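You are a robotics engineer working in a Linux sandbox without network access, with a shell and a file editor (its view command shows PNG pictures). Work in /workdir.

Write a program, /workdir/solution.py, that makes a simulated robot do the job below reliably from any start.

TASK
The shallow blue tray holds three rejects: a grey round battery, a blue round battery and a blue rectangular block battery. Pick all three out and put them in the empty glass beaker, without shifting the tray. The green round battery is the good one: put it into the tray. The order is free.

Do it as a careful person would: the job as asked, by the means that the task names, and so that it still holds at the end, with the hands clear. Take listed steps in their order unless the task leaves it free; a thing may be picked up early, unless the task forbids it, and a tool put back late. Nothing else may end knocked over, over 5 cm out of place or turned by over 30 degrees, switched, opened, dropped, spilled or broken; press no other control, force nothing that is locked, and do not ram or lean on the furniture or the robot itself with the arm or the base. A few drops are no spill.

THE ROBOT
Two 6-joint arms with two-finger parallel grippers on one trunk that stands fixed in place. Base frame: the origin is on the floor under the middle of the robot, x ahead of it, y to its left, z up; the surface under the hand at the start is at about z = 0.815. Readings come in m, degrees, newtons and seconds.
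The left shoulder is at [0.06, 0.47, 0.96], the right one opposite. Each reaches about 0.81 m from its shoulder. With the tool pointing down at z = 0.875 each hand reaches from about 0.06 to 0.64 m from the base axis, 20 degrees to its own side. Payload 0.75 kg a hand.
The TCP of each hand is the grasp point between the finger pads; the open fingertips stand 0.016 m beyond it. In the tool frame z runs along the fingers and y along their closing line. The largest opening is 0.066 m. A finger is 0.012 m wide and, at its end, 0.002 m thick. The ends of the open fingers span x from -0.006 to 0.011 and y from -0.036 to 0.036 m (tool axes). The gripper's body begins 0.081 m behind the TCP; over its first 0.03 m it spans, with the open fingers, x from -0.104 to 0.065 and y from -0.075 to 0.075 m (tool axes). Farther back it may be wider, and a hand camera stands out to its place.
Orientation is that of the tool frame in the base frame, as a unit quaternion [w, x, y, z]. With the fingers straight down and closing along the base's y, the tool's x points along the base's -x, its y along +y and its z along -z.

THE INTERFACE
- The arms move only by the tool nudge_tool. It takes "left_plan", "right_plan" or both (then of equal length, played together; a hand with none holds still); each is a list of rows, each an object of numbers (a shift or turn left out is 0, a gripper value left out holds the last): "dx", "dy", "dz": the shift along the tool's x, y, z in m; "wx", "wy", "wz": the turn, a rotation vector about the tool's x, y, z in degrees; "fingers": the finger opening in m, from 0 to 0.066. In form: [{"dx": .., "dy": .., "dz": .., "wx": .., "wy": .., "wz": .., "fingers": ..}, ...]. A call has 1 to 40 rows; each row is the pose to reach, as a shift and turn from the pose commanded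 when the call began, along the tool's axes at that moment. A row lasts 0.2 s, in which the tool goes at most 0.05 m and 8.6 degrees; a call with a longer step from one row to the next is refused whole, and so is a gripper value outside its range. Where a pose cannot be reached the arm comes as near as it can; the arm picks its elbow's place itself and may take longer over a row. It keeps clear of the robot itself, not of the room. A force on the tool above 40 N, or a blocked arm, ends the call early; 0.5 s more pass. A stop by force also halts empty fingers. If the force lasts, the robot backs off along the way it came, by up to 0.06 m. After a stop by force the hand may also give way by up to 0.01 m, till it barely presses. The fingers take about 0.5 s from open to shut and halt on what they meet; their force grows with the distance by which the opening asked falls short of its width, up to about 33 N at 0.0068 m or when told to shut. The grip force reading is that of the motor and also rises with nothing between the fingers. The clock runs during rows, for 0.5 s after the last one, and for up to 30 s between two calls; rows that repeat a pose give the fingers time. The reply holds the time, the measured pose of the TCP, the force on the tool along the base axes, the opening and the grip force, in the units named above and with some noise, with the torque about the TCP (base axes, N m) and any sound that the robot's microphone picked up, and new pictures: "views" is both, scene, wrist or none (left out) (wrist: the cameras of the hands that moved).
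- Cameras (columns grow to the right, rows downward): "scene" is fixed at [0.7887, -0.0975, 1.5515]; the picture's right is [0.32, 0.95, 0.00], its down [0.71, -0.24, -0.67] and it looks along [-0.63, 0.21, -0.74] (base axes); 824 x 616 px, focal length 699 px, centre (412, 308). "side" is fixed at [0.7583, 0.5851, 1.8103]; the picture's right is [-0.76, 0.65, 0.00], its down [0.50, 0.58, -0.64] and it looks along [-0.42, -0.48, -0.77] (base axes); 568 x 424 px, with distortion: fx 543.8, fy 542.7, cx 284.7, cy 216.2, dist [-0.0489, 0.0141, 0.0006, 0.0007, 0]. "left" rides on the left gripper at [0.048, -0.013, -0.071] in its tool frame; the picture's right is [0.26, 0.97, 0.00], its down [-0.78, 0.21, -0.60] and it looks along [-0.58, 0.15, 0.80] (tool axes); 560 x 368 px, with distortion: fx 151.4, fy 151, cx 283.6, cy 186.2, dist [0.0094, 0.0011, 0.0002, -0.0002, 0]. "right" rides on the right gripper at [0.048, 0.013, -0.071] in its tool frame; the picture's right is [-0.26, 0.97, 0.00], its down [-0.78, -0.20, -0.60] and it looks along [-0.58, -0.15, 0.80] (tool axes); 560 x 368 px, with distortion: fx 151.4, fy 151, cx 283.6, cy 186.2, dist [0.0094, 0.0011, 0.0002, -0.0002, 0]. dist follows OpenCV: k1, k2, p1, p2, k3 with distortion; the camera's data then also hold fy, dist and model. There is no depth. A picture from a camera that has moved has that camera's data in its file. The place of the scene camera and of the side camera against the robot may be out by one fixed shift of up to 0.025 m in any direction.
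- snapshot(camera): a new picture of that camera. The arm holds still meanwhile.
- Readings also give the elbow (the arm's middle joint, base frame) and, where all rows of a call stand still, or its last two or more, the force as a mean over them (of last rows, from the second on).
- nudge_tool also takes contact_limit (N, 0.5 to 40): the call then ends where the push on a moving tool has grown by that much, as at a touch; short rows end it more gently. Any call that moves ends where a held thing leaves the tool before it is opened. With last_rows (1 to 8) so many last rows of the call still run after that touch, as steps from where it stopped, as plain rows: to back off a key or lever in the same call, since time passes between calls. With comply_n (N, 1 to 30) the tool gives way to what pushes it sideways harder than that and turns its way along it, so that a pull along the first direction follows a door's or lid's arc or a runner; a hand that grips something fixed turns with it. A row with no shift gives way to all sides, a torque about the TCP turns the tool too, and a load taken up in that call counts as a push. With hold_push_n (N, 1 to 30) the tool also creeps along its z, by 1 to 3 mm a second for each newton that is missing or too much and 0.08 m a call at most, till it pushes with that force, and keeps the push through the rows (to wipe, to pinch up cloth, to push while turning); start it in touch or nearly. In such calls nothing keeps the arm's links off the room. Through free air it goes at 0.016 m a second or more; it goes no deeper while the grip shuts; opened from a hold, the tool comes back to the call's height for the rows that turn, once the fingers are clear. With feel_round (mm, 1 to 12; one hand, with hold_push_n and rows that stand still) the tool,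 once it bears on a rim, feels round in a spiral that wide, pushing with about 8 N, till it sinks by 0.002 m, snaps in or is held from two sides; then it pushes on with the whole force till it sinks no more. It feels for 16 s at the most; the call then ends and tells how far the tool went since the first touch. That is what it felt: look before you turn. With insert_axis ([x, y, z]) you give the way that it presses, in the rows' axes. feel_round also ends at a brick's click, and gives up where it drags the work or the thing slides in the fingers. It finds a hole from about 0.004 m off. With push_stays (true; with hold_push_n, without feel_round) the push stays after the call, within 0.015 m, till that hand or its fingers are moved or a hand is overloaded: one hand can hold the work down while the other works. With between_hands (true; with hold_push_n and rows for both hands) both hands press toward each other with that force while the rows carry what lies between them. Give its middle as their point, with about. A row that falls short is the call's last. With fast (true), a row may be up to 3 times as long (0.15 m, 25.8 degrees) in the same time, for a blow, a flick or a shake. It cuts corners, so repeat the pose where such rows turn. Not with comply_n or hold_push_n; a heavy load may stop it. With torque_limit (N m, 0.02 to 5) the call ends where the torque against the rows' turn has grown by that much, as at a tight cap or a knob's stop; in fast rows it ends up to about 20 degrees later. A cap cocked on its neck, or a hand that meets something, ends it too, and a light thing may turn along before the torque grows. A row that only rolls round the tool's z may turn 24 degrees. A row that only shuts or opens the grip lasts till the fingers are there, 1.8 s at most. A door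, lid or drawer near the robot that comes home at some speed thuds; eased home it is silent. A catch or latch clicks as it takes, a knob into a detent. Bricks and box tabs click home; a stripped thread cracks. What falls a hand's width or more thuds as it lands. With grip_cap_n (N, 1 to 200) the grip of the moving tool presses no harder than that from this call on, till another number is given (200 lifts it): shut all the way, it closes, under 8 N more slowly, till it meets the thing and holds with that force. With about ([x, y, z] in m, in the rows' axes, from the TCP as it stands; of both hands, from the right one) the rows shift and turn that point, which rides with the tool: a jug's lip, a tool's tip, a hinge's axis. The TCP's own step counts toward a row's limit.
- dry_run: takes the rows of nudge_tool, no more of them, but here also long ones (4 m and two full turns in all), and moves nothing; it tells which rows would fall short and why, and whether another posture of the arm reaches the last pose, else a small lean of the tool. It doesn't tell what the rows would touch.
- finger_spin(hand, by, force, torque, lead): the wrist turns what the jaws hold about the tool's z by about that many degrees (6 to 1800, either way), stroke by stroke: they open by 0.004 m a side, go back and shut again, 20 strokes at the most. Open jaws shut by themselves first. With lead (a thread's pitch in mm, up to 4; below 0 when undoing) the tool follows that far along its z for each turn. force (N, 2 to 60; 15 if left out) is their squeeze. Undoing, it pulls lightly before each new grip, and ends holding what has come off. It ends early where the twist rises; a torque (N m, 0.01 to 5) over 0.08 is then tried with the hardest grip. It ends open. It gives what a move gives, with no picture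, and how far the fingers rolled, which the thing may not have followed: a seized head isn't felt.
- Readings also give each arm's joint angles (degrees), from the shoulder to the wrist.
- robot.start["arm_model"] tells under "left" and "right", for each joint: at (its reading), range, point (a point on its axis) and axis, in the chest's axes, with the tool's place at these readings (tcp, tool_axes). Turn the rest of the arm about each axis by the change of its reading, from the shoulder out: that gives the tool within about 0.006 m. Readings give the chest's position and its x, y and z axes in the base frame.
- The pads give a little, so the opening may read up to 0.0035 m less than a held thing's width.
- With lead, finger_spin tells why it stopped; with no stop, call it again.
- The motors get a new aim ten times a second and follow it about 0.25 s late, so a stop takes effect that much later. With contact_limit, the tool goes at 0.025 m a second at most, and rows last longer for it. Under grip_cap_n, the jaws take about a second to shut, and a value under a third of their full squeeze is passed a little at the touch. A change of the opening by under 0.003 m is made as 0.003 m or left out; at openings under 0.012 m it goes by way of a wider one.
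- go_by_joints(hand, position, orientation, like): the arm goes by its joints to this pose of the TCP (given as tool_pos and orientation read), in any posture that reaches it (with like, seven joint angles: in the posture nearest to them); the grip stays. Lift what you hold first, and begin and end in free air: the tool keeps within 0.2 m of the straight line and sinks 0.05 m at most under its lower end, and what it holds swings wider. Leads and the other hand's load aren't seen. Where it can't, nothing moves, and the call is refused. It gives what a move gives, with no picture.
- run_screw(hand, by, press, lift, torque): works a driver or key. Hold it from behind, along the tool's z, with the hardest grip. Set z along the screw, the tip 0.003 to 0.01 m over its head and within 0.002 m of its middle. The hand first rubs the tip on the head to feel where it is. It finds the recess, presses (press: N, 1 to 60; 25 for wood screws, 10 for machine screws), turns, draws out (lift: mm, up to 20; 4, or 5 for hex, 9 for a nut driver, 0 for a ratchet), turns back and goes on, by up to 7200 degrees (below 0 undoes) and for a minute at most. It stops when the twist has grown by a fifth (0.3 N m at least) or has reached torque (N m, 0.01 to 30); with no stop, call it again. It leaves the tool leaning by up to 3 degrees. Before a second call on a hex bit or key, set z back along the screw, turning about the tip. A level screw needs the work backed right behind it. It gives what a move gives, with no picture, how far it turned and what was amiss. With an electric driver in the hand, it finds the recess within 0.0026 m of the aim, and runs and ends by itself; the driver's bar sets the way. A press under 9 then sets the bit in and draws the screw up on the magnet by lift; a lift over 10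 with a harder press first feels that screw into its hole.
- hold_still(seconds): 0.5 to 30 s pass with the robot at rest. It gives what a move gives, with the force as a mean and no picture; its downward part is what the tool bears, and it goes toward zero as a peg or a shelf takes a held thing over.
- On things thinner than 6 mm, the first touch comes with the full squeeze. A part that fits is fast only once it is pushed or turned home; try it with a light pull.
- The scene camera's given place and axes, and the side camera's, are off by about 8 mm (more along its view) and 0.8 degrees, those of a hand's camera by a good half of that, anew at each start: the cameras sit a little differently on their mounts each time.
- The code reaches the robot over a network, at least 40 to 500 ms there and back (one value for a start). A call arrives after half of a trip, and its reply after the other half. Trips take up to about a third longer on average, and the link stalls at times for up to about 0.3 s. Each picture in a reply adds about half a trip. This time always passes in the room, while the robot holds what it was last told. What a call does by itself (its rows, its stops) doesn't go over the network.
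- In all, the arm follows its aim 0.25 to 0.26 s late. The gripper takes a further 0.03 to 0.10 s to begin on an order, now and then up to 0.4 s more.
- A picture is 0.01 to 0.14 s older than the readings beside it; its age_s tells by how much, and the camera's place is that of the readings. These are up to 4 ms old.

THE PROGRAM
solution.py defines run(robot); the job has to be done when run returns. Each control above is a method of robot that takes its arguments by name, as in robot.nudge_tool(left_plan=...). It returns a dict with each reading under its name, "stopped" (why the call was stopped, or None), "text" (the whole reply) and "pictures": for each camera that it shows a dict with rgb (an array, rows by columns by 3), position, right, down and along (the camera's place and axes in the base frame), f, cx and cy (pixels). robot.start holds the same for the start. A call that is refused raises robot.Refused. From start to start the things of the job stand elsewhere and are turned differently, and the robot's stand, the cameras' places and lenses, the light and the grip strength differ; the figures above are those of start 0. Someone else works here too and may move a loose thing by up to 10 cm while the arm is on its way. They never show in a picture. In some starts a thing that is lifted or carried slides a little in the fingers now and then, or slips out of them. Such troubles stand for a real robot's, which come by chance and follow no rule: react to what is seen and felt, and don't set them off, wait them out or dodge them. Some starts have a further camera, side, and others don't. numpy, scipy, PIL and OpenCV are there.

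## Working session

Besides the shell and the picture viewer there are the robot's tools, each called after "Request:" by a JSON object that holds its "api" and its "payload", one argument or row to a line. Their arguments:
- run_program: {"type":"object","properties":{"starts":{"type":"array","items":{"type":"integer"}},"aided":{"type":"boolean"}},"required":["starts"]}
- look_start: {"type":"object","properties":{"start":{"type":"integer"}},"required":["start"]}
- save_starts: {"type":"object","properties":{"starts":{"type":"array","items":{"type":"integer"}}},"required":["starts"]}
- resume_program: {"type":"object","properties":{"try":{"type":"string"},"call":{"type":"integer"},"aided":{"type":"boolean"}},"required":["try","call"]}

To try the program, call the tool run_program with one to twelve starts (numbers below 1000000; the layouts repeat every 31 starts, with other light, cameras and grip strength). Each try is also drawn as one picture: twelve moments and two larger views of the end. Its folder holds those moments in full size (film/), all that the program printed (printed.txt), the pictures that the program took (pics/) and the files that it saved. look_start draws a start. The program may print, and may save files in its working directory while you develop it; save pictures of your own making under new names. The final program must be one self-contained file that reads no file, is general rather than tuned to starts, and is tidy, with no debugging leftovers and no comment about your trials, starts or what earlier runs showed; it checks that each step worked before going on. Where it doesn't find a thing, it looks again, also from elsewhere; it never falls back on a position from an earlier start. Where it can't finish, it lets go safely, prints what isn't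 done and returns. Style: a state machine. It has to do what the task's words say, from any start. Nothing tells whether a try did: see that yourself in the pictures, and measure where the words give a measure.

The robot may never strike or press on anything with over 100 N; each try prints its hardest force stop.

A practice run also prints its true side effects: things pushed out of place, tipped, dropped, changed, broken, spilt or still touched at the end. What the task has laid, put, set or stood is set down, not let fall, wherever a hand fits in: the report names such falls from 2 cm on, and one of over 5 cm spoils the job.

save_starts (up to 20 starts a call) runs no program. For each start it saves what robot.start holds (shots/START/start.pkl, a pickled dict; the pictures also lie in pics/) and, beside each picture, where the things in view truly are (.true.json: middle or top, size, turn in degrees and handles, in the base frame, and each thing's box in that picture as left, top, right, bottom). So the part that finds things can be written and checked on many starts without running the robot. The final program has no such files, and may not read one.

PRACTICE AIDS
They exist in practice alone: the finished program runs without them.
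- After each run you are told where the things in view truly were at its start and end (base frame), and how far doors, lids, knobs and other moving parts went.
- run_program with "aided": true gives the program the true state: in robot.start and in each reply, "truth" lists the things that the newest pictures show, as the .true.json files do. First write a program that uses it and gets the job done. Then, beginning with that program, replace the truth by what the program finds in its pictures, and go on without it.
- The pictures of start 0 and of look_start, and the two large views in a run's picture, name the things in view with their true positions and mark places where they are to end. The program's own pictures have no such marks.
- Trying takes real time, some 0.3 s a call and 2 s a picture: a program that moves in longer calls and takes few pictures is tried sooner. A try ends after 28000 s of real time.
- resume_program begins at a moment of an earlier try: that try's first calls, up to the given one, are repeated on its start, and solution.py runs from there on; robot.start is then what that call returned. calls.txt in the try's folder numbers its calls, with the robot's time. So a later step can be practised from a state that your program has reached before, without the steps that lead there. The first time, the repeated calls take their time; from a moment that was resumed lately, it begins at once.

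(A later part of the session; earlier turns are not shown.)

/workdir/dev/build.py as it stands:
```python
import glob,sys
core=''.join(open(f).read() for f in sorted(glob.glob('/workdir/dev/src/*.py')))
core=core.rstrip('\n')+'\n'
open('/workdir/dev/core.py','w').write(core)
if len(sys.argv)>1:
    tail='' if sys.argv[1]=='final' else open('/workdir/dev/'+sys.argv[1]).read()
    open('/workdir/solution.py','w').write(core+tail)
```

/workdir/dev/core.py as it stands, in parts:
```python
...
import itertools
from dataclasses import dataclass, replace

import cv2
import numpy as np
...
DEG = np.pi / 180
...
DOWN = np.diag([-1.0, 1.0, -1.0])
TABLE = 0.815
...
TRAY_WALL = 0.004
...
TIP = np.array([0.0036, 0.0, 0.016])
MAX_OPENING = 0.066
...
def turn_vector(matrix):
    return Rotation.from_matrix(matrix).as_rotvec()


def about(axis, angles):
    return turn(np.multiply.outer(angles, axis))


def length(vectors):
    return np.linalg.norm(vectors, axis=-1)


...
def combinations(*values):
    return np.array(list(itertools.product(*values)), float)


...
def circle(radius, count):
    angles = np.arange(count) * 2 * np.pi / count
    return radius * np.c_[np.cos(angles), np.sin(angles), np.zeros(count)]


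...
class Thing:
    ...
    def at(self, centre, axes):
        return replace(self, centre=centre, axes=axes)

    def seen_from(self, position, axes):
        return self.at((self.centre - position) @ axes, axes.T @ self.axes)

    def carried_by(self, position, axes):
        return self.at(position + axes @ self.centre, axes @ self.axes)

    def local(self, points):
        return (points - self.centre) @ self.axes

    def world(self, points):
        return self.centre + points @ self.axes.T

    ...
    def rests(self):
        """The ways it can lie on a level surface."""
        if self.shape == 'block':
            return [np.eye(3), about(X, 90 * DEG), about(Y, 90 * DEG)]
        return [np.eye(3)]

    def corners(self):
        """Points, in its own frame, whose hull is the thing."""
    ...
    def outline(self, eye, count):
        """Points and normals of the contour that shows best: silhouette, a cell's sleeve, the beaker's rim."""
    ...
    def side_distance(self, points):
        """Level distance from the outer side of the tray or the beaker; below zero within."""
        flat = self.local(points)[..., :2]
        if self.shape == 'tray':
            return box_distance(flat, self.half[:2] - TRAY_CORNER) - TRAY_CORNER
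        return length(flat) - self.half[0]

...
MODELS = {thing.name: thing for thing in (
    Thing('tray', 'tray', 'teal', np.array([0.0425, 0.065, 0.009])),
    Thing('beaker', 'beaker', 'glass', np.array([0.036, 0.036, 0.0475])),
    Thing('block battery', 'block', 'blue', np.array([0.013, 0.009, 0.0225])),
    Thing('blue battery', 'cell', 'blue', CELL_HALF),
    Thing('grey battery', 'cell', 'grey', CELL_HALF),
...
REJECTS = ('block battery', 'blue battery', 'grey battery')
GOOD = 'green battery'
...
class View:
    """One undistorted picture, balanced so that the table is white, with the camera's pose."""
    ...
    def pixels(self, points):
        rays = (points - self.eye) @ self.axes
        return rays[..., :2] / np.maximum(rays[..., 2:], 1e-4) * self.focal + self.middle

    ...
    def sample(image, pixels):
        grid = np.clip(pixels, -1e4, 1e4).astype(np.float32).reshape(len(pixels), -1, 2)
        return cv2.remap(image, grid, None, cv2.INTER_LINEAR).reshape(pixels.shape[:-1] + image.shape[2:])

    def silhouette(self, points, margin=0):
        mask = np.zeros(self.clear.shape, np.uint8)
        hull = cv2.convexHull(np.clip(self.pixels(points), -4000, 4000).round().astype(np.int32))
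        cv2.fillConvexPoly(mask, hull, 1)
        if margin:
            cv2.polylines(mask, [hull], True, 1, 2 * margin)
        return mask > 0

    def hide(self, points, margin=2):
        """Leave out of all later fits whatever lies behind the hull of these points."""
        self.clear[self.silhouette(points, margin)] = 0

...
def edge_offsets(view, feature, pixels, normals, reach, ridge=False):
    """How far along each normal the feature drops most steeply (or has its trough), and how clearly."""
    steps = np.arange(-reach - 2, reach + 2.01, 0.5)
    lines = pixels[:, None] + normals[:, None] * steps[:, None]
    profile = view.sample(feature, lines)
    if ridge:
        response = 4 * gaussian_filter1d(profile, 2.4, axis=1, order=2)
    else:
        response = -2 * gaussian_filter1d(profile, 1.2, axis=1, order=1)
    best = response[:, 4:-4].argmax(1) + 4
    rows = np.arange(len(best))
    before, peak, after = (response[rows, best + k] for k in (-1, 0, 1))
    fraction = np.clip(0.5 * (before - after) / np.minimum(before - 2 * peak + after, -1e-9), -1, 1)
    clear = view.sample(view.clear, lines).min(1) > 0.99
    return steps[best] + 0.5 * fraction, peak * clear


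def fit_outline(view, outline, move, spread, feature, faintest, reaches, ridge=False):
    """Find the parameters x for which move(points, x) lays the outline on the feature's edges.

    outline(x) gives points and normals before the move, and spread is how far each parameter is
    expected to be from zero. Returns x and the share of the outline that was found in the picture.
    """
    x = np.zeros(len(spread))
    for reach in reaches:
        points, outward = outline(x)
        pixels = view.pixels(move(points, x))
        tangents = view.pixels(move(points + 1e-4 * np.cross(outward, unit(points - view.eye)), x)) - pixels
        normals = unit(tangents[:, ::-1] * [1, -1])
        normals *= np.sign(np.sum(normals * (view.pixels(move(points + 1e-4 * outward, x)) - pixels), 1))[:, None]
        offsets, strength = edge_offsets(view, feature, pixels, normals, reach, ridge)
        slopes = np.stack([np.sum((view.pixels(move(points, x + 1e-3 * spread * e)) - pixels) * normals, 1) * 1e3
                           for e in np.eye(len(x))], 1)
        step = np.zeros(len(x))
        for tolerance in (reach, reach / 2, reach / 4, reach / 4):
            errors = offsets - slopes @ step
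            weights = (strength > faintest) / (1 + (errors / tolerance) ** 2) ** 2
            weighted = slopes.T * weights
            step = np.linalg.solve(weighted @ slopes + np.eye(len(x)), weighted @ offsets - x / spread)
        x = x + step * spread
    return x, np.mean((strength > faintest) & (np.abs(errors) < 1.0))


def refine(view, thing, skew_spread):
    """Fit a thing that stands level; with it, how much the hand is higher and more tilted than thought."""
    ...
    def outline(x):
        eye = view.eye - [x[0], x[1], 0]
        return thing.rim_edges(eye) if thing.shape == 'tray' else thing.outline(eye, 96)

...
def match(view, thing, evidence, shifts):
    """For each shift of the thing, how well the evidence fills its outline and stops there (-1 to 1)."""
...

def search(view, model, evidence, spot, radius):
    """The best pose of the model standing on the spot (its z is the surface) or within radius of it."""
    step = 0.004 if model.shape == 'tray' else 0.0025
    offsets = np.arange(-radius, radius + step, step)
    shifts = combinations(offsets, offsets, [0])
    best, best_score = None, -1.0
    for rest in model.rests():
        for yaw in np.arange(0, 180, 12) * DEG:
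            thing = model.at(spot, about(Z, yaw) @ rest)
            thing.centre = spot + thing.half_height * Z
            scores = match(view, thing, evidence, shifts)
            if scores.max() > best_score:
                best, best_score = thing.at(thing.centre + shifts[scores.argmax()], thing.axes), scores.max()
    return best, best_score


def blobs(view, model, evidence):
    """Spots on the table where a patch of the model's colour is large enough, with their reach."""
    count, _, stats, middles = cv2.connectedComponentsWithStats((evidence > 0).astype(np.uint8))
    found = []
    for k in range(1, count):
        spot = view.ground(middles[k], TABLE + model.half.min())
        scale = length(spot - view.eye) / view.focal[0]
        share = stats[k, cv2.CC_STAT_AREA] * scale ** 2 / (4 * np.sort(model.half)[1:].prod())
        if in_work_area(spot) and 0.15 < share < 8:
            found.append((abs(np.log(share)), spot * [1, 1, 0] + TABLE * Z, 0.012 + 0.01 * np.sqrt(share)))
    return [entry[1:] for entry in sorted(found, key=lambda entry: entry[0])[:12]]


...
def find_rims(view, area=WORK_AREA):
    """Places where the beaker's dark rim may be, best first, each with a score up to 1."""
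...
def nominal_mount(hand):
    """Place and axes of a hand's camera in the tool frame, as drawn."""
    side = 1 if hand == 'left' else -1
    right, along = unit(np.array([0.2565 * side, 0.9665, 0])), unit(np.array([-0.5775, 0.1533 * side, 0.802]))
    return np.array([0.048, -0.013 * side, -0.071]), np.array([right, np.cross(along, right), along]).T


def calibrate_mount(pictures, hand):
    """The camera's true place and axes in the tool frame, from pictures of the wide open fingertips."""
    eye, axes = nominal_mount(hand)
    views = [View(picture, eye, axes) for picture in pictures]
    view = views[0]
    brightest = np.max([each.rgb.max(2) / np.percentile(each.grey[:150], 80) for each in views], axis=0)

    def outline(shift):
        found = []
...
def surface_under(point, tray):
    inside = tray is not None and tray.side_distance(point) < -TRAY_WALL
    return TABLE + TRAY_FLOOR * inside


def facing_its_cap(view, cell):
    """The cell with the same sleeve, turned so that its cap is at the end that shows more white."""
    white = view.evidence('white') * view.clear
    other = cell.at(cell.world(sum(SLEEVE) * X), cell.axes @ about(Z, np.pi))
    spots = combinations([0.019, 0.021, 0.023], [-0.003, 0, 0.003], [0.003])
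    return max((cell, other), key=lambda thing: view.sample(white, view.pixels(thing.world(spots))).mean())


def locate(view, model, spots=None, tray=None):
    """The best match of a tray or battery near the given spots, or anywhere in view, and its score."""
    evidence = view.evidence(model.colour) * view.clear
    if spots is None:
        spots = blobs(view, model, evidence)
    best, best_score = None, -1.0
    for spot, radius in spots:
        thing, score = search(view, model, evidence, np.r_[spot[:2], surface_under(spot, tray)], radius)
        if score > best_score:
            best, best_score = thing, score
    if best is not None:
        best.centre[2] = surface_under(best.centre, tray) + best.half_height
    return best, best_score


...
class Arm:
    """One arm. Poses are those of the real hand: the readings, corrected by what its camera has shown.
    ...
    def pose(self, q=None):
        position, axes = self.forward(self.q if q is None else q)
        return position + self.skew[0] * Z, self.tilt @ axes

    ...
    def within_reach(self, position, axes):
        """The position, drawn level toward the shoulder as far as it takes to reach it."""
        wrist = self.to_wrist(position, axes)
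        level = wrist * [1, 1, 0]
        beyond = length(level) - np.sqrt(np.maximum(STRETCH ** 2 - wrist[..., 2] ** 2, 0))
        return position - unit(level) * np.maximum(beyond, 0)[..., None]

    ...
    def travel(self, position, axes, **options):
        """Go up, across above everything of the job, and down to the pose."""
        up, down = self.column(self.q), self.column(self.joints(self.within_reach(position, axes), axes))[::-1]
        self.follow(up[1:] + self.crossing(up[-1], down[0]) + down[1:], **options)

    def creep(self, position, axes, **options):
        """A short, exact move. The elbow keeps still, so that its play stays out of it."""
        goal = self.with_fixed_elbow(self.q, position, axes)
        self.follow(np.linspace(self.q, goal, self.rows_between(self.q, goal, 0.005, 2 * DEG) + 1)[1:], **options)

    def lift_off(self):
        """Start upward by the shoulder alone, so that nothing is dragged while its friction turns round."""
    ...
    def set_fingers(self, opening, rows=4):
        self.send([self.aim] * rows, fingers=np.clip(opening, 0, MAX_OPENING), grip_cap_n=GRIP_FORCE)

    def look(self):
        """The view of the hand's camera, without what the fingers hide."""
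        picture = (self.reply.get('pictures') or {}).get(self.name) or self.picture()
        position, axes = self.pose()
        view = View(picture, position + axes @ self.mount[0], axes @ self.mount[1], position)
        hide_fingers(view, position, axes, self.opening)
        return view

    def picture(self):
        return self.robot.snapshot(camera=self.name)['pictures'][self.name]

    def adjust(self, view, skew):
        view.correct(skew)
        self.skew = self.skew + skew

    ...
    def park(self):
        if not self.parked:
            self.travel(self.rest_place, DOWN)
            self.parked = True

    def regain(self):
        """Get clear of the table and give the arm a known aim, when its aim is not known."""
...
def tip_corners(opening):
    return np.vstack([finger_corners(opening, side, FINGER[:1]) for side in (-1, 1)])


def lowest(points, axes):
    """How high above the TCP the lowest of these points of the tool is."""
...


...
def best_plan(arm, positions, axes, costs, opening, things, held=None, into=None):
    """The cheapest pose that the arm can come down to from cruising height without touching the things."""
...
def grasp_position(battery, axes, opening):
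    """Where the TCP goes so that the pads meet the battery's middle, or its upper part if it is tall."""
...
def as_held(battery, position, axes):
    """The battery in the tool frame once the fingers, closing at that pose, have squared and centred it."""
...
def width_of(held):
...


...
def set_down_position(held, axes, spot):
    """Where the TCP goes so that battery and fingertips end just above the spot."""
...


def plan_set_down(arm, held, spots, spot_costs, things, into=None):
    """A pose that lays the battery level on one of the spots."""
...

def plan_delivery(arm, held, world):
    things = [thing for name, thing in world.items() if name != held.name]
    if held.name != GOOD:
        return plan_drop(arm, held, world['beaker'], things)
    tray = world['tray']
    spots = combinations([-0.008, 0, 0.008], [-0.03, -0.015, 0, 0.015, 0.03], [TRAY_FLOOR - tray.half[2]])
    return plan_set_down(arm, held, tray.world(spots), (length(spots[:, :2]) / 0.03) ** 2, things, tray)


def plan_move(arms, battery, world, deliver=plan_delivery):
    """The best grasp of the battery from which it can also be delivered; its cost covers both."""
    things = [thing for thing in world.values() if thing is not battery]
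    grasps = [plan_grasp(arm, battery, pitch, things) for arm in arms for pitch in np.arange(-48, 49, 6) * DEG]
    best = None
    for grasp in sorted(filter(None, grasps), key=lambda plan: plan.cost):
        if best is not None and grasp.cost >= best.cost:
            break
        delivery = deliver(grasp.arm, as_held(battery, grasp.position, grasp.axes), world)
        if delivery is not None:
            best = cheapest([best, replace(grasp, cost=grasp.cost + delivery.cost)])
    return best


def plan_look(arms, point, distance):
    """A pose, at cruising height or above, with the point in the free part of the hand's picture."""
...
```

```bash
cd /workdir/dev; python - <<'E'
s=open('src/c_vision.py').read()
a=s.index("def search(view"); b=s.index("def blobs(")
s=s[:a]+'''def search(view, poses, evidence, radius):
    """The best of the poses, each shifted by up to radius, and its score."""
    step = 0.004 if poses[0].shape == 'tray' else 0.002
    offsets = np.arange(-int(radius / step), int(radius / step) + 1) * step
    shifts = combinations(offsets, offsets, [0])
    scores = np.array([match(view, pose, evidence, shifts) for pose in poses])
    k, j = np.unravel_index(scores.argmax(), scores.shape)
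    return poses[k].at(poses[k].centre + shifts[j], poses[k].axes), scores[k, j]


'''+s[b:]
a=s.index("def locate(")
s=s[:a]+'''def standing(thing, tray):
    """The thing let down on the table or the tray's floor."""
    height = surface_under(thing.centre, tray) + thing.half_height
    return thing.at(np.r_[thing.centre[:2], height], thing.axes)


def locate(view, model, tray=None, spots=None):
    """Poses and scores of a tray or battery, best first, near the given spots or anywhere in view."""
    evidence = view.evidence(model.colour) * view.clear
    found = []
    for spot, radius in blobs(view, model, evidence) if spots is None else spots:
        poses = [standing(model.at(spot, about(Z, yaw) @ rest), tray)
                 for rest in model.rests() for yaw in np.arange(0, 180, 12) * DEG]
        thing, score = search(view, poses, evidence, radius)
        found.append((standing(thing, tray), score))
    return sorted(found, key=lambda entry: -entry[1])


def candidates(view, model, tray=None):
    return find_rims(view) if model.shape == 'beaker' else locate(view, model, tray)


def relocate(view, thing, radius):
    """The thing's pose and score, if it has at most shifted by radius and turned a little."""
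    if thing.shape == 'beaker':
        return find_rims(view, [(middle - radius, middle + radius) for middle in thing.centre[:2]])[0]
    poses = [thing.at(thing.centre, about(Z, yaw * DEG) @ thing.axes) for yaw in (0, -7, 7)]
    return search(view, poses, view.evidence(thing.colour) * view.clear, radius)


def refit_held(view, held, position, axes):
    """The held battery, in the tool frame, as it now sits between the fingers; None if it does not show."""
    pad = TIP - 0.005 * Z
    evidence = view.evidence(held.colour) * view.clear
    slides = np.arange(-0.02, 0.0201, 0.002)
    best, best_score = None, -np.inf
    for angle in np.arange(-40, 41, 10) * DEG:
        turned = held.at(pad + about(Y, angle) @ (held.centre - pad), about(Y, angle) @ held.axes)
        ways = turned.axes.T[:1] if held.shape == 'cell' else np.array([X, Z])
        shifts = combinations(*[slides] * len(ways)) @ ways
        scores = match(view, turned.carried_by(position, axes), evidence, shifts @ axes.T)
        scores = scores - 6 * length(shifts) - 0.25 * abs(angle)
        if scores.max() > best_score:
            best, best_score = turned.at(turned.centre + shifts[scores.argmax()], turned.axes), scores.max()

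    def slide(points, x):
        return pad + (points - pad) @ about(Y, x[2]).T + [x[0], 0, x[1]]

    x, share = fit_outline(view, lambda x: tuple(part for part in outline), lambda points, x: position + slide(points, x) @ axes.T,
                           np.array([0.003, 0.0005, 3 * DEG]), evidence, 0.15, (4, 3, 2)) if False else (None, None)
    points, normals = best.outline((view.eye - position) @ axes, 96)
    x, share = fit_outline(view, lambda x: (position + points @ axes.T, normals @ axes.T),
                           lambda seen, x: position + slide((seen - position) @ axes, x) @ axes.T,
                           np.array([0.003, 0.0005, 3 * DEG]), evidence, 0.15, (4, 3, 2))
    if best_score < 0.15:
        return None
    return best.at(slide(best.centre, x), about(Y, x[2]) @ best.axes)


def shows_in_beaker(view, beaker, colour):
    """Whether something of that colour lies in the lower half of the beaker."""
    lower = view.silhouette(np.vstack([beaker.world(circle(0.03, 16) + z * Z) for z in (-beaker.half[2], -0.01)]))
    mouth = view.silhouette(beaker.world(circle(0.031, 24) + beaker.half[2] * Z))
    patch = (view.evidence(colour) > 0.3) & lower & mouth & (view.clear > 0)
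    scale = length(beaker.centre - 0.03 * Z - view.eye) / view.focal[0]
    return cv2.erode(patch.astype(np.uint8), np.ones((2, 2))).sum() * scale ** 2 > 0.008 ** 2


def is_bare(view, spots):
    """For each spot, whether there is nothing but table top for a finger's length around it."""
    around = np.vstack([circle(radius, 16) for radius in (0.012, 0.03, 0.05)])
    colours = view.sample(view.rgb, view.pixels(spots[:, None] + around))
    return ((colours.min(2) > 0.55) & (np.ptp(colours, axis=2) < 0.2)).all(1)


'''
a=s.index("    x, share = fit_outline(view, lambda x: tuple(part"); b=s.index("    points, normals = best.outline((view.eye")
s=s[:a]+s[b:]
s=s.replace("""    clear = view.sample(view.clear, lines).min(1) > 0.99
    return steps[best] + 0.5 * fraction, peak * clear
""","""    clear = view.sample(view.clear, lines).min(1) > 0.99
    return steps[best] + 0.5 * fraction, peak * clear, clear
""")
s=s.replace("offsets, strength = edge_offsets(","offsets, strength, clear = edge_offsets(")
s=s.replace("return x, np.mean((strength > faintest) & (np.abs(errors) < 1.0))","return x, np.mean((strength > faintest) & (np.abs(errors) < 1.0)) / max(clear.mean(), 0.5)")
s=s.replace("the share of the outline that was found in the picture.","the share of the visible outline that was found.")
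open('src/c_vision.py','w').write(s)
s=open('src/a_head.py').read()
s=s.replace("from dataclasses import dataclass, replace\n","from dataclasses import dataclass, replace\nfrom enum import Enum, auto\n")
open('src/a_head.py','w').write(s)
s=open('src/e_plan.py').read()
s=s.replace('''def plan_delivery(arm, held, world):
    things = [thing for name, thing in world.items() if name != held.name]
''','''def others(world, name):
    return [thing for thing in world.values() if thing.name != name]


def plan_delivery(arm, held, world):
    things = others(world, held.name)
''')
s=s.replace("    things = [thing for thing in world.values() if thing is not battery]\n","    things = others(world, battery.name)\n")
open('src/e_plan.py','w').write(s)
E
cat > src/f_job.py <<'E'
# ---------------------------------------------------------------- the job

HOVER = 0.06
MOST_SETBACKS = 14
SWEEP = combinations([0.42, 0.28, 0.58], [0.0, -0.26, 0.24], [TABLE])

# How far the hand's height and tilt may be off when it first looks at a shape, and on a further look close by.
FIRST_LOOK = {'tray': (0.008, 3 * DEG, 3 * DEG), 'beaker': (0.005, 0.5 * DEG, 0.5 * DEG),
              'cell': (0.001, 0, 0), 'block': (0.001, 0, 0)}
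FURTHER_LOOK = {'tray': (0.0005, 0.2 * DEG, 0.2 * DEG), 'beaker': (0.002, 0.2 * DEG, 0.2 * DEG),
                'cell': (0.0005, 0, 0), 'block': (0.0005, 0, 0)}
LEAST_SCORE = {'tray': 0.25, 'beaker': 0.25, 'cell': 0.35, 'block': 0.35}


class State(Enum):
    PREPARE = auto()
    SURVEY = auto()
    CHOOSE = auto()
    APPROACH = auto()
    GRASP = auto()
    CARRY = auto()
    RELEASE = auto()
    VERIFY = auto()
    RECOVER = auto()
    FINISH = auto()
    DONE = auto()


class Job:
    """Each state is a method that does its step, checks it and returns the next state."""

    def __init__(self, robot):
        self.robot = robot
        self.arms = [Arm(robot, 'left'), Arm(robot, 'right')]
        self.arm = self.arms[0]
        self.world = {}
        self.to_do = [*REJECTS, GOOD]
        self.given_up = {}
        self.overviews = []
        self.battery = None
        self.place = None
        self.plan = None
        self.setbacks = 0

    def run(self):
        state = State.PREPARE
        while state is not State.DONE:
            try:
                state = getattr(self, state.name.lower())()
            except (Interrupted, self.robot.Refused) as trouble:
                state = self.setback(f'{state.name.lower()} was cut short: {trouble}', State.RECOVER)
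        for name in self.to_do:
            self.given_up[name] = 'too many setbacks'
        for name, reason in self.given_up.items():
            print(f'Not done: the {name} is not in its place ({reason}).')
        if not self.given_up:
            print('Done: the three rejects are in the beaker and the green battery is in the tray.')

    def setback(self, what, state):
        print(f'Setback: {what}')
        self.setbacks += 1
        if self.setbacks > MOST_SETBACKS + 3:
            return State.DONE
        return State.FINISH if self.setbacks > MOST_SETBACKS and state is not State.RECOVER else state

    def give_up(self, name, reason):
        self.to_do.remove(name)
        self.given_up[name] = reason

    @property
    def due(self):
        """The batteries whose turn it is: the rejects first, so that the good one finds room in the tray."""
        return [name for name in self.to_do if name != GOOD] or self.to_do[:]

    # ------------------------------------------------------------ states

    def prepare(self):
        for arm in self.arms:
            self.arm = arm
            arm.regain()
            arm.travel(arm.rest_place, DOWN, fingers=MAX_OPENING)
            pictures = [self.robot.start['pictures'][arm.name], arm.picture()]
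            eye, axes, share = calibrate_mount(pictures, arm.name)
            if share < 0.7:
                arm.travel(arm.rest_place + [0.05, -0.3 * arm.base[1], -0.07], about(Y, 15 * DEG) @ DOWN)
                eye, axes, share = calibrate_mount(pictures + [arm.picture()], arm.name)
            arm.mount = eye, axes
            arm.park()
        return State.SURVEY

    def survey(self):
        """Find whatever is needed next and has no known place."""
        for arm in self.arms:
            arm.park()
        cameras = [name for name in self.robot.start['pictures'] if name not in ('left', 'right')]
        self.overviews = [fixed_view(self.robot.snapshot(camera=name)['pictures'][name]) for name in cameras]
        for name in ('tray', 'beaker'):
            if name not in self.world and not self.seek(name):
                if self.arm.held is None:
                    for battery in self.due:
                        self.give_up(battery, f'the {name} was not found')
                return State.FINISH
        for view in self.overviews:
            align(view, self.world['tray'])
        if self.arm.held is not None:
            return State.CARRY
        for name in self.due:
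            if name not in self.world and not self.seek(name):
                if name != GOOD and self.lies_in_beaker(name):
                    self.to_do.remove(name)
                else:
                    self.give_up(name, 'it was not found')
        return State.CHOOSE

    def choose(self):
        if GOOD in self.to_do and GOOD in self.world and self.in_tray(self.world[GOOD]):
            self.to_do.remove(GOOD)
        if not self.to_do:
            return State.FINISH
        if any(name not in self.world for name in ('tray', 'beaker', *self.due)):
            return State.SURVEY
        for deliver in (plan_delivery, self.plan_relay):
            for name in self.due:
                self.plan = plan_move(self.arms, self.world[name], self.world, deliver)
                if self.plan is not None:
                    self.battery = name
                    self.use(self.plan.arm)
                    return State.APPROACH
        for name in self.due:
            self.give_up(name, 'no hand can get at it')
        return State.CHOOSE

    def approach(self):
        """Hover over the battery and see whether the planned grasp still suits it."""
        arm, plan, expected = self.arm, self.plan, self.world[self.battery]
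        arm.travel(plan.position + HOVER * Z, plan.axes, fingers=plan.opening, views='wrist')
        if not self.sight_battery(FIRST_LOOK, 0.02):
            return self.lost(self.battery)
        battery = self.world[self.battery]
        axes = about(Z, yaw_change(expected, battery))[None] @ plan.axes
        self.plan = best_plan(arm, grasp_position(battery, axes, plan.opening), axes, 0, plan.opening,
                              others(self.world, battery.name))
        if self.plan is None:
            return self.setback(f'the {battery.name} needs another grasp', State.CHOOSE)
        return State.GRASP if self.hovers_over(self.plan) else State.APPROACH

    def grasp(self):
        arm, opening = self.arm, self.plan.opening

        def target(axes):
            return grasp_position(self.world[self.battery], axes, opening)

        if not self.close_in(target, lambda: self.sight_battery(FURTHER_LOOK, 0.004), (0.028, 0.012)):
            arm.lift_off()
            return self.lost(self.battery)
        held = as_held(self.world[self.battery], *arm.pose())
        arm.set_fingers(0, rows=7)
        if not grips(arm, held):
            arm.set_fingers(opening)
            arm.lift_off()
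            del self.world[self.battery]
            return self.setback(f'the fingers missed the {self.battery}', State.SURVEY)
        arm.held = held
        del self.world[self.battery]
        arm.lift_off()
        return State.CARRY

    def carry(self):
        """Bring the battery over its place and see whether the planned release still suits."""
        arm = self.arm
        self.place = 'tray' if self.battery == GOOD else 'beaker'
        self.plan = plan_delivery(arm, arm.held, self.world)
        if self.plan is None:
            self.place, self.plan = None, self.plan_relay(arm, arm.held, self.world)
            if self.plan is None:
                return State.FINISH
        plan, held, place = self.plan, arm.held, self.world.get(self.place)
        arm.travel(plan.position + self.hover_height() * Z, plan.axes, views='wrist')
        if not grips(arm, held):
            return self.setback(f'the {self.battery} has slipped out', State.RECOVER)
        if not self.sight_place(FIRST_LOOK, 0.025):
            return self.lost(self.place)
        if place is not None:
            shift = self.world[self.place].centre - place.centre
            self.plan = replace(plan, position=plan.position + shift + plan.axes @ (held.centre - arm.held.centre))
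        turned = length(turn_vector(held.axes.T @ arm.held.axes))
        return State.RELEASE if turned < 12 * DEG and self.hovers_over(self.plan) else State.CARRY

    def release(self):
        arm, plan = self.arm, self.plan
        spot = plan.position + plan.axes @ arm.held.centre
        if self.place is not None:
            spot = self.world[self.place].local(spot)

        def target(axes):
            middle = spot if self.place is None else self.world[self.place].world(spot)
            if self.place == 'beaker':
                return middle - axes @ arm.held.centre
            return set_down_position(arm.held, axes, np.r_[middle[:2], surface_under(middle, self.world.get('tray'))])

        rises = (self.hover_height() - 0.025,) if self.place == 'beaker' else (0.03,)
        if not self.close_in(target, lambda: self.sight_place(FURTHER_LOOK, 0.008), rises):
            arm.lift_off()
            return self.lost(self.place)
        if not grips(arm, arm.held):
            return self.setback(f'the {self.battery} has slipped out', State.RECOVER)
        laid, arm.held = arm.held.carried_by(*arm.pose()), None
        arm.set_fingers(plan.opening)
        arm.lift_off()
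        if self.place != 'beaker':
            self.world[self.battery] = standing(laid, self.world.get('tray'))
        return State.VERIFY

    def verify(self):
        """See from above that the battery is where it was let go."""
        if self.place == 'beaker':
            if not self.lies_in_beaker(self.battery):
                return self.setback(f'the {self.battery} does not show in the beaker', State.SURVEY)
            self.to_do.remove(self.battery)
        else:
            laid = self.world.pop(self.battery)
            self.look_for(self.place or self.battery, laid.centre)
        return State.CHOOSE

    def recover(self):
        arm = self.arm
        arm.regain()
        arm.parked = False
        if arm.held is not None and not grips(arm, arm.held):
            arm.held = None
        self.world.clear()
        return State.FINISH if self.setbacks > MOST_SETBACKS else State.SURVEY

    def finish(self):
        """Lay down anything still held and take both hands away."""
        arm = self.arm
        if arm.held is not None:
            plan = self.plan_relay(arm, arm.held, self.world)
            if plan is not None:
                arm.travel(plan.position + 0.03 * Z, plan.axes)
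                arm.creep(plan.position, plan.axes)
                arm.held = None
                arm.set_fingers(plan.opening)
                arm.lift_off()
        for arm in self.arms:
            arm.park()
        return State.DONE

    # ------------------------------------------------------------ moving

    def use(self, arm):
        for other in self.arms:
            if other is not arm:
                other.park()
        self.arm = arm

    def hover_height(self):
        """How far above the release pose the hand and its load are well clear of their place."""
        if self.place != 'beaker':
            return HOVER
        held = self.arm.held
        points = np.vstack([tip_corners(self.plan.opening), held.world(held.corners())])
        return self.world['beaker'].top + 0.035 - self.plan.position[2] - lowest(points, self.plan.axes)

    def hovers_over(self, plan):
        position, axes = self.arm.pose()
        wanted = self.arm.within_reach(np.r_[plan.position[:2], position[2]], plan.axes)
        if length(wanted - position) < 0.014 and length(turn_vector(axes.T @ plan.axes)) < 9 * DEG:
            return True
        self.setbacks += 0.25
        return self.setbacks > MOST_SETBACKS

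    def close_in(self, target, sight, rises):
        """Come down to target(axes), looking again at each of the rises above it; False if sight is lost."""
        arm, axes = self.arm, self.plan.axes
        for rise in rises:
            arm.creep(target(axes) + rise * Z, axes, views='wrist')
            if not sight():
                return False
        for rise in (0.004, 0.001, 0, 0, 0):
            position, axes = arm.pose()
            miss = target(axes) - position
            if abs(miss[2]) < 0.0007 and length(miss) < 0.0018:
                break
            if not 0 < -miss[2] < rise:
                arm.creep(target(axes) + rise * Z, axes)
        return True

    def plan_relay(self, arm, held, world):
        """Lay the battery on bare table where both hands can reach it."""
        spots = combinations(np.arange(0.28, 0.53, 0.04), np.arange(-0.2, 0.21, 0.04), [TABLE])
        spots = spots[np.any([is_bare(view, spots) for view in self.overviews], axis=0)]
        costs = (np.max([length(spots - each.base) for each in self.arms], axis=0) / 0.2) ** 2
        order = np.argsort(costs)[:12]
        return plan_set_down(arm, held, spots[order], costs[order], others(world, held.name)) if len(spots) else None

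    # ------------------------------------------------------------ looking

    def lost(self, name):
        del self.world[name]
        return self.setback(f'the {name} is no longer where it was', State.SURVEY)

    def in_tray(self, thing):
        return 'tray' in self.world and self.world['tray'].side_distance(thing.centre) < -TRAY_WALL

    def view(self):
        """The working hand's view, without what its fingers and its load hide."""
        arm, view = self.arm, self.arm.look()
        if arm.held is not None:
            arm.held = refit_held(view, arm.held, *arm.pose()) or arm.held
            load = arm.held.carried_by(*arm.pose())
            view.hide(load.world(load.corners()), 3)
        return view

    def accept(self, view, thing, score, looks):
        """Fit the thing exactly. If it fits, note its pose and what that tells about the hand's."""
        if score < LEAST_SCORE[thing.shape]:
            return False
        battery = thing.shape in ('cell', 'block')
        fitted, skew, share = refine(view, thing, np.zeros(3) if battery and self.in_tray(thing) else looks[thing.shape])
        if share < (0.35 if battery else 0.55):
            return False
        self.arm.adjust(view, skew)
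        if thing.shape == 'tray' and 'tray' in self.world:
            old = self.world['tray']
            spin = about(Z, yaw_change(old, fitted))
            for name, item in self.world.items():
                if name in (*REJECTS, GOOD) and self.in_tray(item):
                    self.world[name] = item.at(fitted.centre + spin @ (item.centre - old.centre), spin @ item.axes)
        if thing.shape == 'cell' and looks is FIRST_LOOK:
            fitted = facing_its_cap(view, fitted)
        self.world[thing.name] = standing(fitted, self.world.get('tray')) if battery else fitted
        return True

    def sight(self, view, name, looks, radius):
        """Update a thing that should be within radius of its noted place; False if it is not there."""
        thing = self.world[name]
        if name == 'tray' and looks is FURTHER_LOOK:
            return self.accept(view, thing, 1, looks)
        return self.accept(view, *relocate(view, thing, radius), looks)

    def sight_battery(self, looks, radius):
        view = self.view()
        if self.in_tray(self.world[self.battery]):
            if not self.sight(view, 'tray', looks, radius) and looks is FIRST_LOOK:
                return False
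            radius = min(radius, 0.01)
        return self.sight(view, self.battery, looks, radius)

    def sight_place(self, looks, radius):
        view = self.view()
        return self.place is None or self.sight(view, self.place, looks, radius)

    def look_at(self, point):
        """The view of a hand from above the point; None if no hand gets there."""
        plan = plan_look(self.arms if self.arm.held is None else [self.arm], point, 0.2)
        if plan is None:
            return None
        self.use(plan.arm)
        opening = {} if self.arm.held is not None else {'fingers': MAX_OPENING}
        self.arm.travel(plan.position, plan.axes, views='wrist', **opening)
        return self.view()

    def look_for(self, name, point):
        """Look from above the point for the thing, anywhere in the picture."""
        model = MODELS[name]
        view = self.look_at(np.r_[point[:2], TABLE + 2 * model.half[2]])
        if view is None:
            return False
        self.hide_known(view, name)
        for thing, score in candidates(view, model, self.world.get('tray'))[:2]:
            if score > 0.4 and self.accept(view, thing, score, FIRST_LOOK):
                if name == 'tray':
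                    self.list_tray(view)
                return True
        return False

    def hide_known(self, view, name):
        """Leave out the things that could be taken for the named battery."""
        if name in (*REJECTS, GOOD):
            for thing in others(self.world, name):
                if thing.shape != 'tray':
                    view.hide(thing.world(thing.corners()), 0)

    def list_tray(self, view):
        """Note the batteries that lie in the tray."""
        tray = self.world['tray']
        view.clear *= view.silhouette(tray.world(np.vstack([tray.corners(), tray.corners() + 0.03 * Z])))
        for name in self.to_do:
            if name != getattr(self.arm.held, 'name', None):
                thing, score = locate(view, MODELS[name], tray, [(tray.centre, 0.055)])[0]
                if score > 0.55 and self.in_tray(thing) and self.accept(view, thing, score, FIRST_LOOK):
                    view.hide(self.world[name].world(thing.corners()), 0)

    def seek(self, name):
        """Look for the thing where the fixed cameras suggest it, and then all over the work area."""
        hints = []
        for view in self.overviews:
            clear = view.clear.copy()
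            self.hide_known(view, name)
            hints += candidates(view, MODELS[name], self.world.get('tray'))[:3]
            view.clear = clear
        points = []
        for thing, score in sorted(hints, key=lambda hint: -hint[1]):
            if score > LEAST_SCORE[thing.shape] and all(length(thing.centre - point) > 0.06 for point in points):
                points.append(thing.centre)
        return any(self.look_for(name, point) for point in [*points[:3], *SWEEP])

    def lies_in_beaker(self, name):
        beaker = self.world['beaker']
        view = self.look_at(beaker.centre + beaker.half[2] * Z)
        if view is None or not self.sight(view, 'beaker', FIRST_LOOK, 0.05):
            del self.world['beaker']
            return False
        return shows_in_beaker(view, self.world['beaker'], MODELS[name].colour)


def grips(arm, held):
    return -0.0045 < arm.opening - width_of(held) < 0.004


def yaw_change(before, after):
    """The smallest turn about the vertical that lays one pose of a symmetric thing on the other."""
    k = np.abs(before.axes[2]).argmin() if before.shape == 'block' else 0
    a, b = before.axes[:, k], after.axes[:, k]
    return (np.arctan2(np.cross(a, b)[2], a @ b) + np.pi / 2) % np.pi - np.pi / 2


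def fixed_view(picture):
    axes = Rotation.from_matrix(np.array([picture['right'], picture['down'], picture['along']]).T).as_matrix()
    return View(picture, np.array(picture['position'], float), axes)


def align(view, tray):
    """Shift a fixed camera so that it sees the tray where the hand's camera does."""
    seen, score = relocate(view, tray, 0.06)
    if score > 0.3:
        view.eye = view.eye + tray.centre - seen.centre


def run(robot):
    Job(robot).run()
E
cat > tail.py <<'E'


# ======== dev logging (not in the final program)
import pickle as _pk, time as _tm, traceback as _tb
_LOG, _TXT = [], []
class _Spy:
    def __init__(s, r): s._r = r; s.start = r.start; s.Refused = r.Refused; _LOG.append(('start', r.start, None)); s.t = 0
    def __getattr__(s, n):
        f = getattr(s._r, n)
        def call(**k):
            r = f(**k); s.t = r.get('t', s.t); _LOG.append((n, r, {a: b for a, b in k.items() if not a.endswith('plan')})); return r
        return call
def _say(*a): _TXT.append(f'[{len(_LOG)-1}] ' + ' '.join(map(str, a)))
def _mm(v): return np.round(np.asarray(v) * 1000, 1)
def _wrap(owner, name, after):
    f = getattr(owner, name) if not isinstance(owner, dict) else owner[name]
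    def g(*a, **k):
        r = f(*a, **k); after(r, *a, **k); return r
    if isinstance(owner, dict): owner[name] = g
    else: setattr(owner, name, g)
def _yaw(t): return round(float(np.degrees(np.arctan2(t.axes[1, 0], t.axes[0, 0]))), 1)
def _truth(name):
    for _, r, _k in _LOG[::-1]:
        t = r.get('truth')
        if t:
            t = t.get('things', t) if isinstance(t, dict) else t
            return [x for x in t if 'centre' in x and name in x['name']]
    return []
for _s in State:
    if _s is not State.DONE:
        _wrap(Job, _s.name.lower(), lambda r, j, _s=_s: _say('==', _s.name, '->', r.name, j.arm.name, j.battery, 't', round(j.robot.t), 'w', j.arm.opening,
              '' if _s.name not in ('CHOOSE', 'CARRY') or not j.plan else f'cost {j.plan.cost:.1f} lean {np.degrees(np.arccos(-j.plan.axes[2,2])):.0f} roll {np.degrees(np.arcsin(j.plan.axes[2,1])):.0f}',
              '' if _s.name not in ('GRASP', 'RELEASE', 'VERIFY') else [(x['name'][:7], x['centre']) for n in ('tray', 'beaker') for x in _truth(n)]))
_wrap(globals(), 'refine', lambda r, v, t, sp: _say('  refine', t.name, _mm(r[0].centre), _yaw(r[0]), 'moved', _mm(r[0].centre - t.centre)[:2], 'skew', np.round(r[1] * [1000, 57.3, 57.3], 1), 'share', round(r[2], 2)))
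_wrap(Job, 'accept', lambda r, j, v, t, sc, l: _say('  accept', t.name, round(float(sc), 2), r, 'armskew', np.round(j.arm.skew * [1000, 57.3, 57.3], 1)))
_wrap(globals(), 'refit_held', lambda r, v, h, p, a: _say('  held', 'NONE' if r is None else (_mm(r.centre).tolist(), 'was', _mm(h.centre).tolist(), 'turn', round(float(np.degrees(turn_vector(r.axes @ h.axes.T)[1])), 1))))
_wrap(globals(), 'calibrate_mount', lambda r, p, h: _say('  mount', h, _mm(r[0] - nominal_mount(h)[0]), round(r[2], 2)))
_wrap(Arm, 'creep', lambda r, a, p, ax, **k: _say('  creep miss', _mm(a.pose()[0] + a.pose()[1] @ TIP - p - ax @ TIP), 'lean', round(float(np.degrees(length(turn_vector(ax.T @ a.pose()[1])))), 1), 'lag', np.round((a.aim - a.q) / DEG, 2), a.rising))
_wrap(Arm, 'travel', lambda r, a, p, ax, **k: _say('  travel', a.name, _mm(p).round(), 'miss', _mm(a.pose()[0] - p), 'lag', np.round((a.aim - a.q) / DEG, 2), a.rising))
_wrap(Arm, 'lift_off', lambda r, a: _say('  lift lag', np.round((a.aim - a.q) / DEG, 2)))
_LOOKS = []
_wrap(Job, 'view', lambda r, j: _LOOKS.append((len(_LOG) - 1, j.arm.name, j.arm.mount, j.arm.skew.copy(), j.arm.pose(), j.arm.opening,
      {n: (t.centre, t.axes) for n, t in j.world.items()}, None if j.arm.held is None else (j.arm.held.name, j.arm.held.centre, j.arm.held.axes))))
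_print = print
def print(*a): _say('PRINT', *a); _print(*a)
_run = run
def run(robot):
    np.set_printoptions(suppress=True, linewidth=200)
    spy = _Spy(robot)
    try: _run(spy)
    except Exception: print(_tb.format_exc())
    _print('t', round(spy.t), 'calls', len(_LOG))
    open('trace.txt', 'w').write('\n'.join(_TXT) + '\n'); _pk.dump(_LOG, open('log.pkl', 'wb')); _pk.dump(_LOOKS, open('looks.pkl', 'wb'))
E
python build.py tail.py; python -c "import core"; python -m pyflakes core.py 2>&1 | head; wc -l core.py
```

```text
python3.13: No module named pyflakes
1439 core.py
```

Request:
{"api": "run_program", "payload": {
  "starts": [16],
  "aided": true
}}

```text
start 16: the program ran to its end; ended at 148 s after 48 calls; force stops 0; side effects: beaker was pushed out of place; beaker is still touched; picture: runs/008_start16/film.png
truly, at the start (base frame, m): block battery middle [0.499, 0.137, 0.843], turned 0.0 degrees; lab beaker middle [0.287, 0.137, 0.862], turned 175.0 degrees; rechargeable battery middle [0.49, 0.066, 0.826], turned 0.0 degrees; rechargeable battery middle [0.49, 0.098, 0.826], turned 0.0 degrees; rechargeable battery middle [0.339, -0.1, 0.822], turned -75.0 degrees; battery tray top [0.49, 0.1, 0.818], turned -90.0 degrees; battery tray middle [0.49, 0.1, 0.824], turned -90.0 degrees; tester spring contact middle [0.571, 0.207, 0.841], slid to -0.0 (shut 0.0, open 0.004); cross screwdriver middle [0.55, -0.13, 0.83], turned -84.0 degrees; battery tester middle [0.62, 0.2, 0.829], turned -98.0 degrees; test key middle [0.642, 0.197, 0.844], slid to -0.0 (shut 0.0, open 0.002)
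truly, at the end (base frame, m): block battery middle [0.286, 0.442, 1.009], turned 10.0 degrees; lab beaker middle [0.288, 0.425, 1.029], turned -142.0 degrees; rechargeable battery middle [0.49, 0.064, 0.826], turned 0.0 degrees; rechargeable battery middle [0.49, 0.096, 0.826], turned 0.0 degrees; rechargeable battery middle [0.339, -0.1, 0.822], turned -75.0 degrees; battery tray top [0.49, 0.1, 0.818], turned -90.0 degrees; spray bottle trigger middle [0.64, -0.423, 1.04], turned to -0.0 degrees (shut 0.0, open 20.0); music kit middle [0.359, -0.684, 0.827], turned -90.0 degrees; kitchen scale tare button middle [0.564, 0.515, 0.834], slid to -0.0 (shut 0.0, open 0.002); plywood offcut middle [0.57, 0.46, 0.818], turned -40.0 degrees; spray bottle middle [0.627, -0.389, 0.95], turned 110.0 degrees; tester spring contact middle [0.571, 0.207, 0.841], slid to -0.0 (shut 0.0, open 0.004)
truly, parts that move: tester spring contact slides from 0 (shut) to 4 (open) mm: -0 at the start, -0 to -0 on the way, -0 at the end; test key slides from 0 (shut) to 2 (open) mm: -0 at the start, -0 to -0 on the way, -0 at the end; kitchen scale tare button slides from 0 (shut) to 2 (open) mm: -0 at the start, -0 to -0 on the way, -0 at the end; spray bottle trigger turns from 0 (shut) to 20 (open) degrees: -0 at the start, -0 to -0 on the way, -0 at the end; charger switch turns from -12 (shut) to 12 (open) degrees: -12 at the start, -12 to -12 on the way, -12 at the end; right spring contact slides from 0 (shut) to 4 (open) mm: -0 at the start, -0 to -0 on the way, -0 at the end; left spring contact slides from 0 (shut) to 4 (open) mm: -0 at the start, -0 to -0 on the way, -0 at the end; coding kit lid turns from 0 (shut) to 130 (open) degrees: -0 at the start, -0 to -0 on the way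, -0 at the end
Setback: the block battery does not show in the beaker
Not done: the block battery is not in its place (the beaker was not found).
Not done: the blue battery is not in its place (the beaker was not found).
Not done: the grey battery is not in its place (the beaker was not found).
Not done: the green battery is not in its place (too many setbacks).
t 148 calls 49
```

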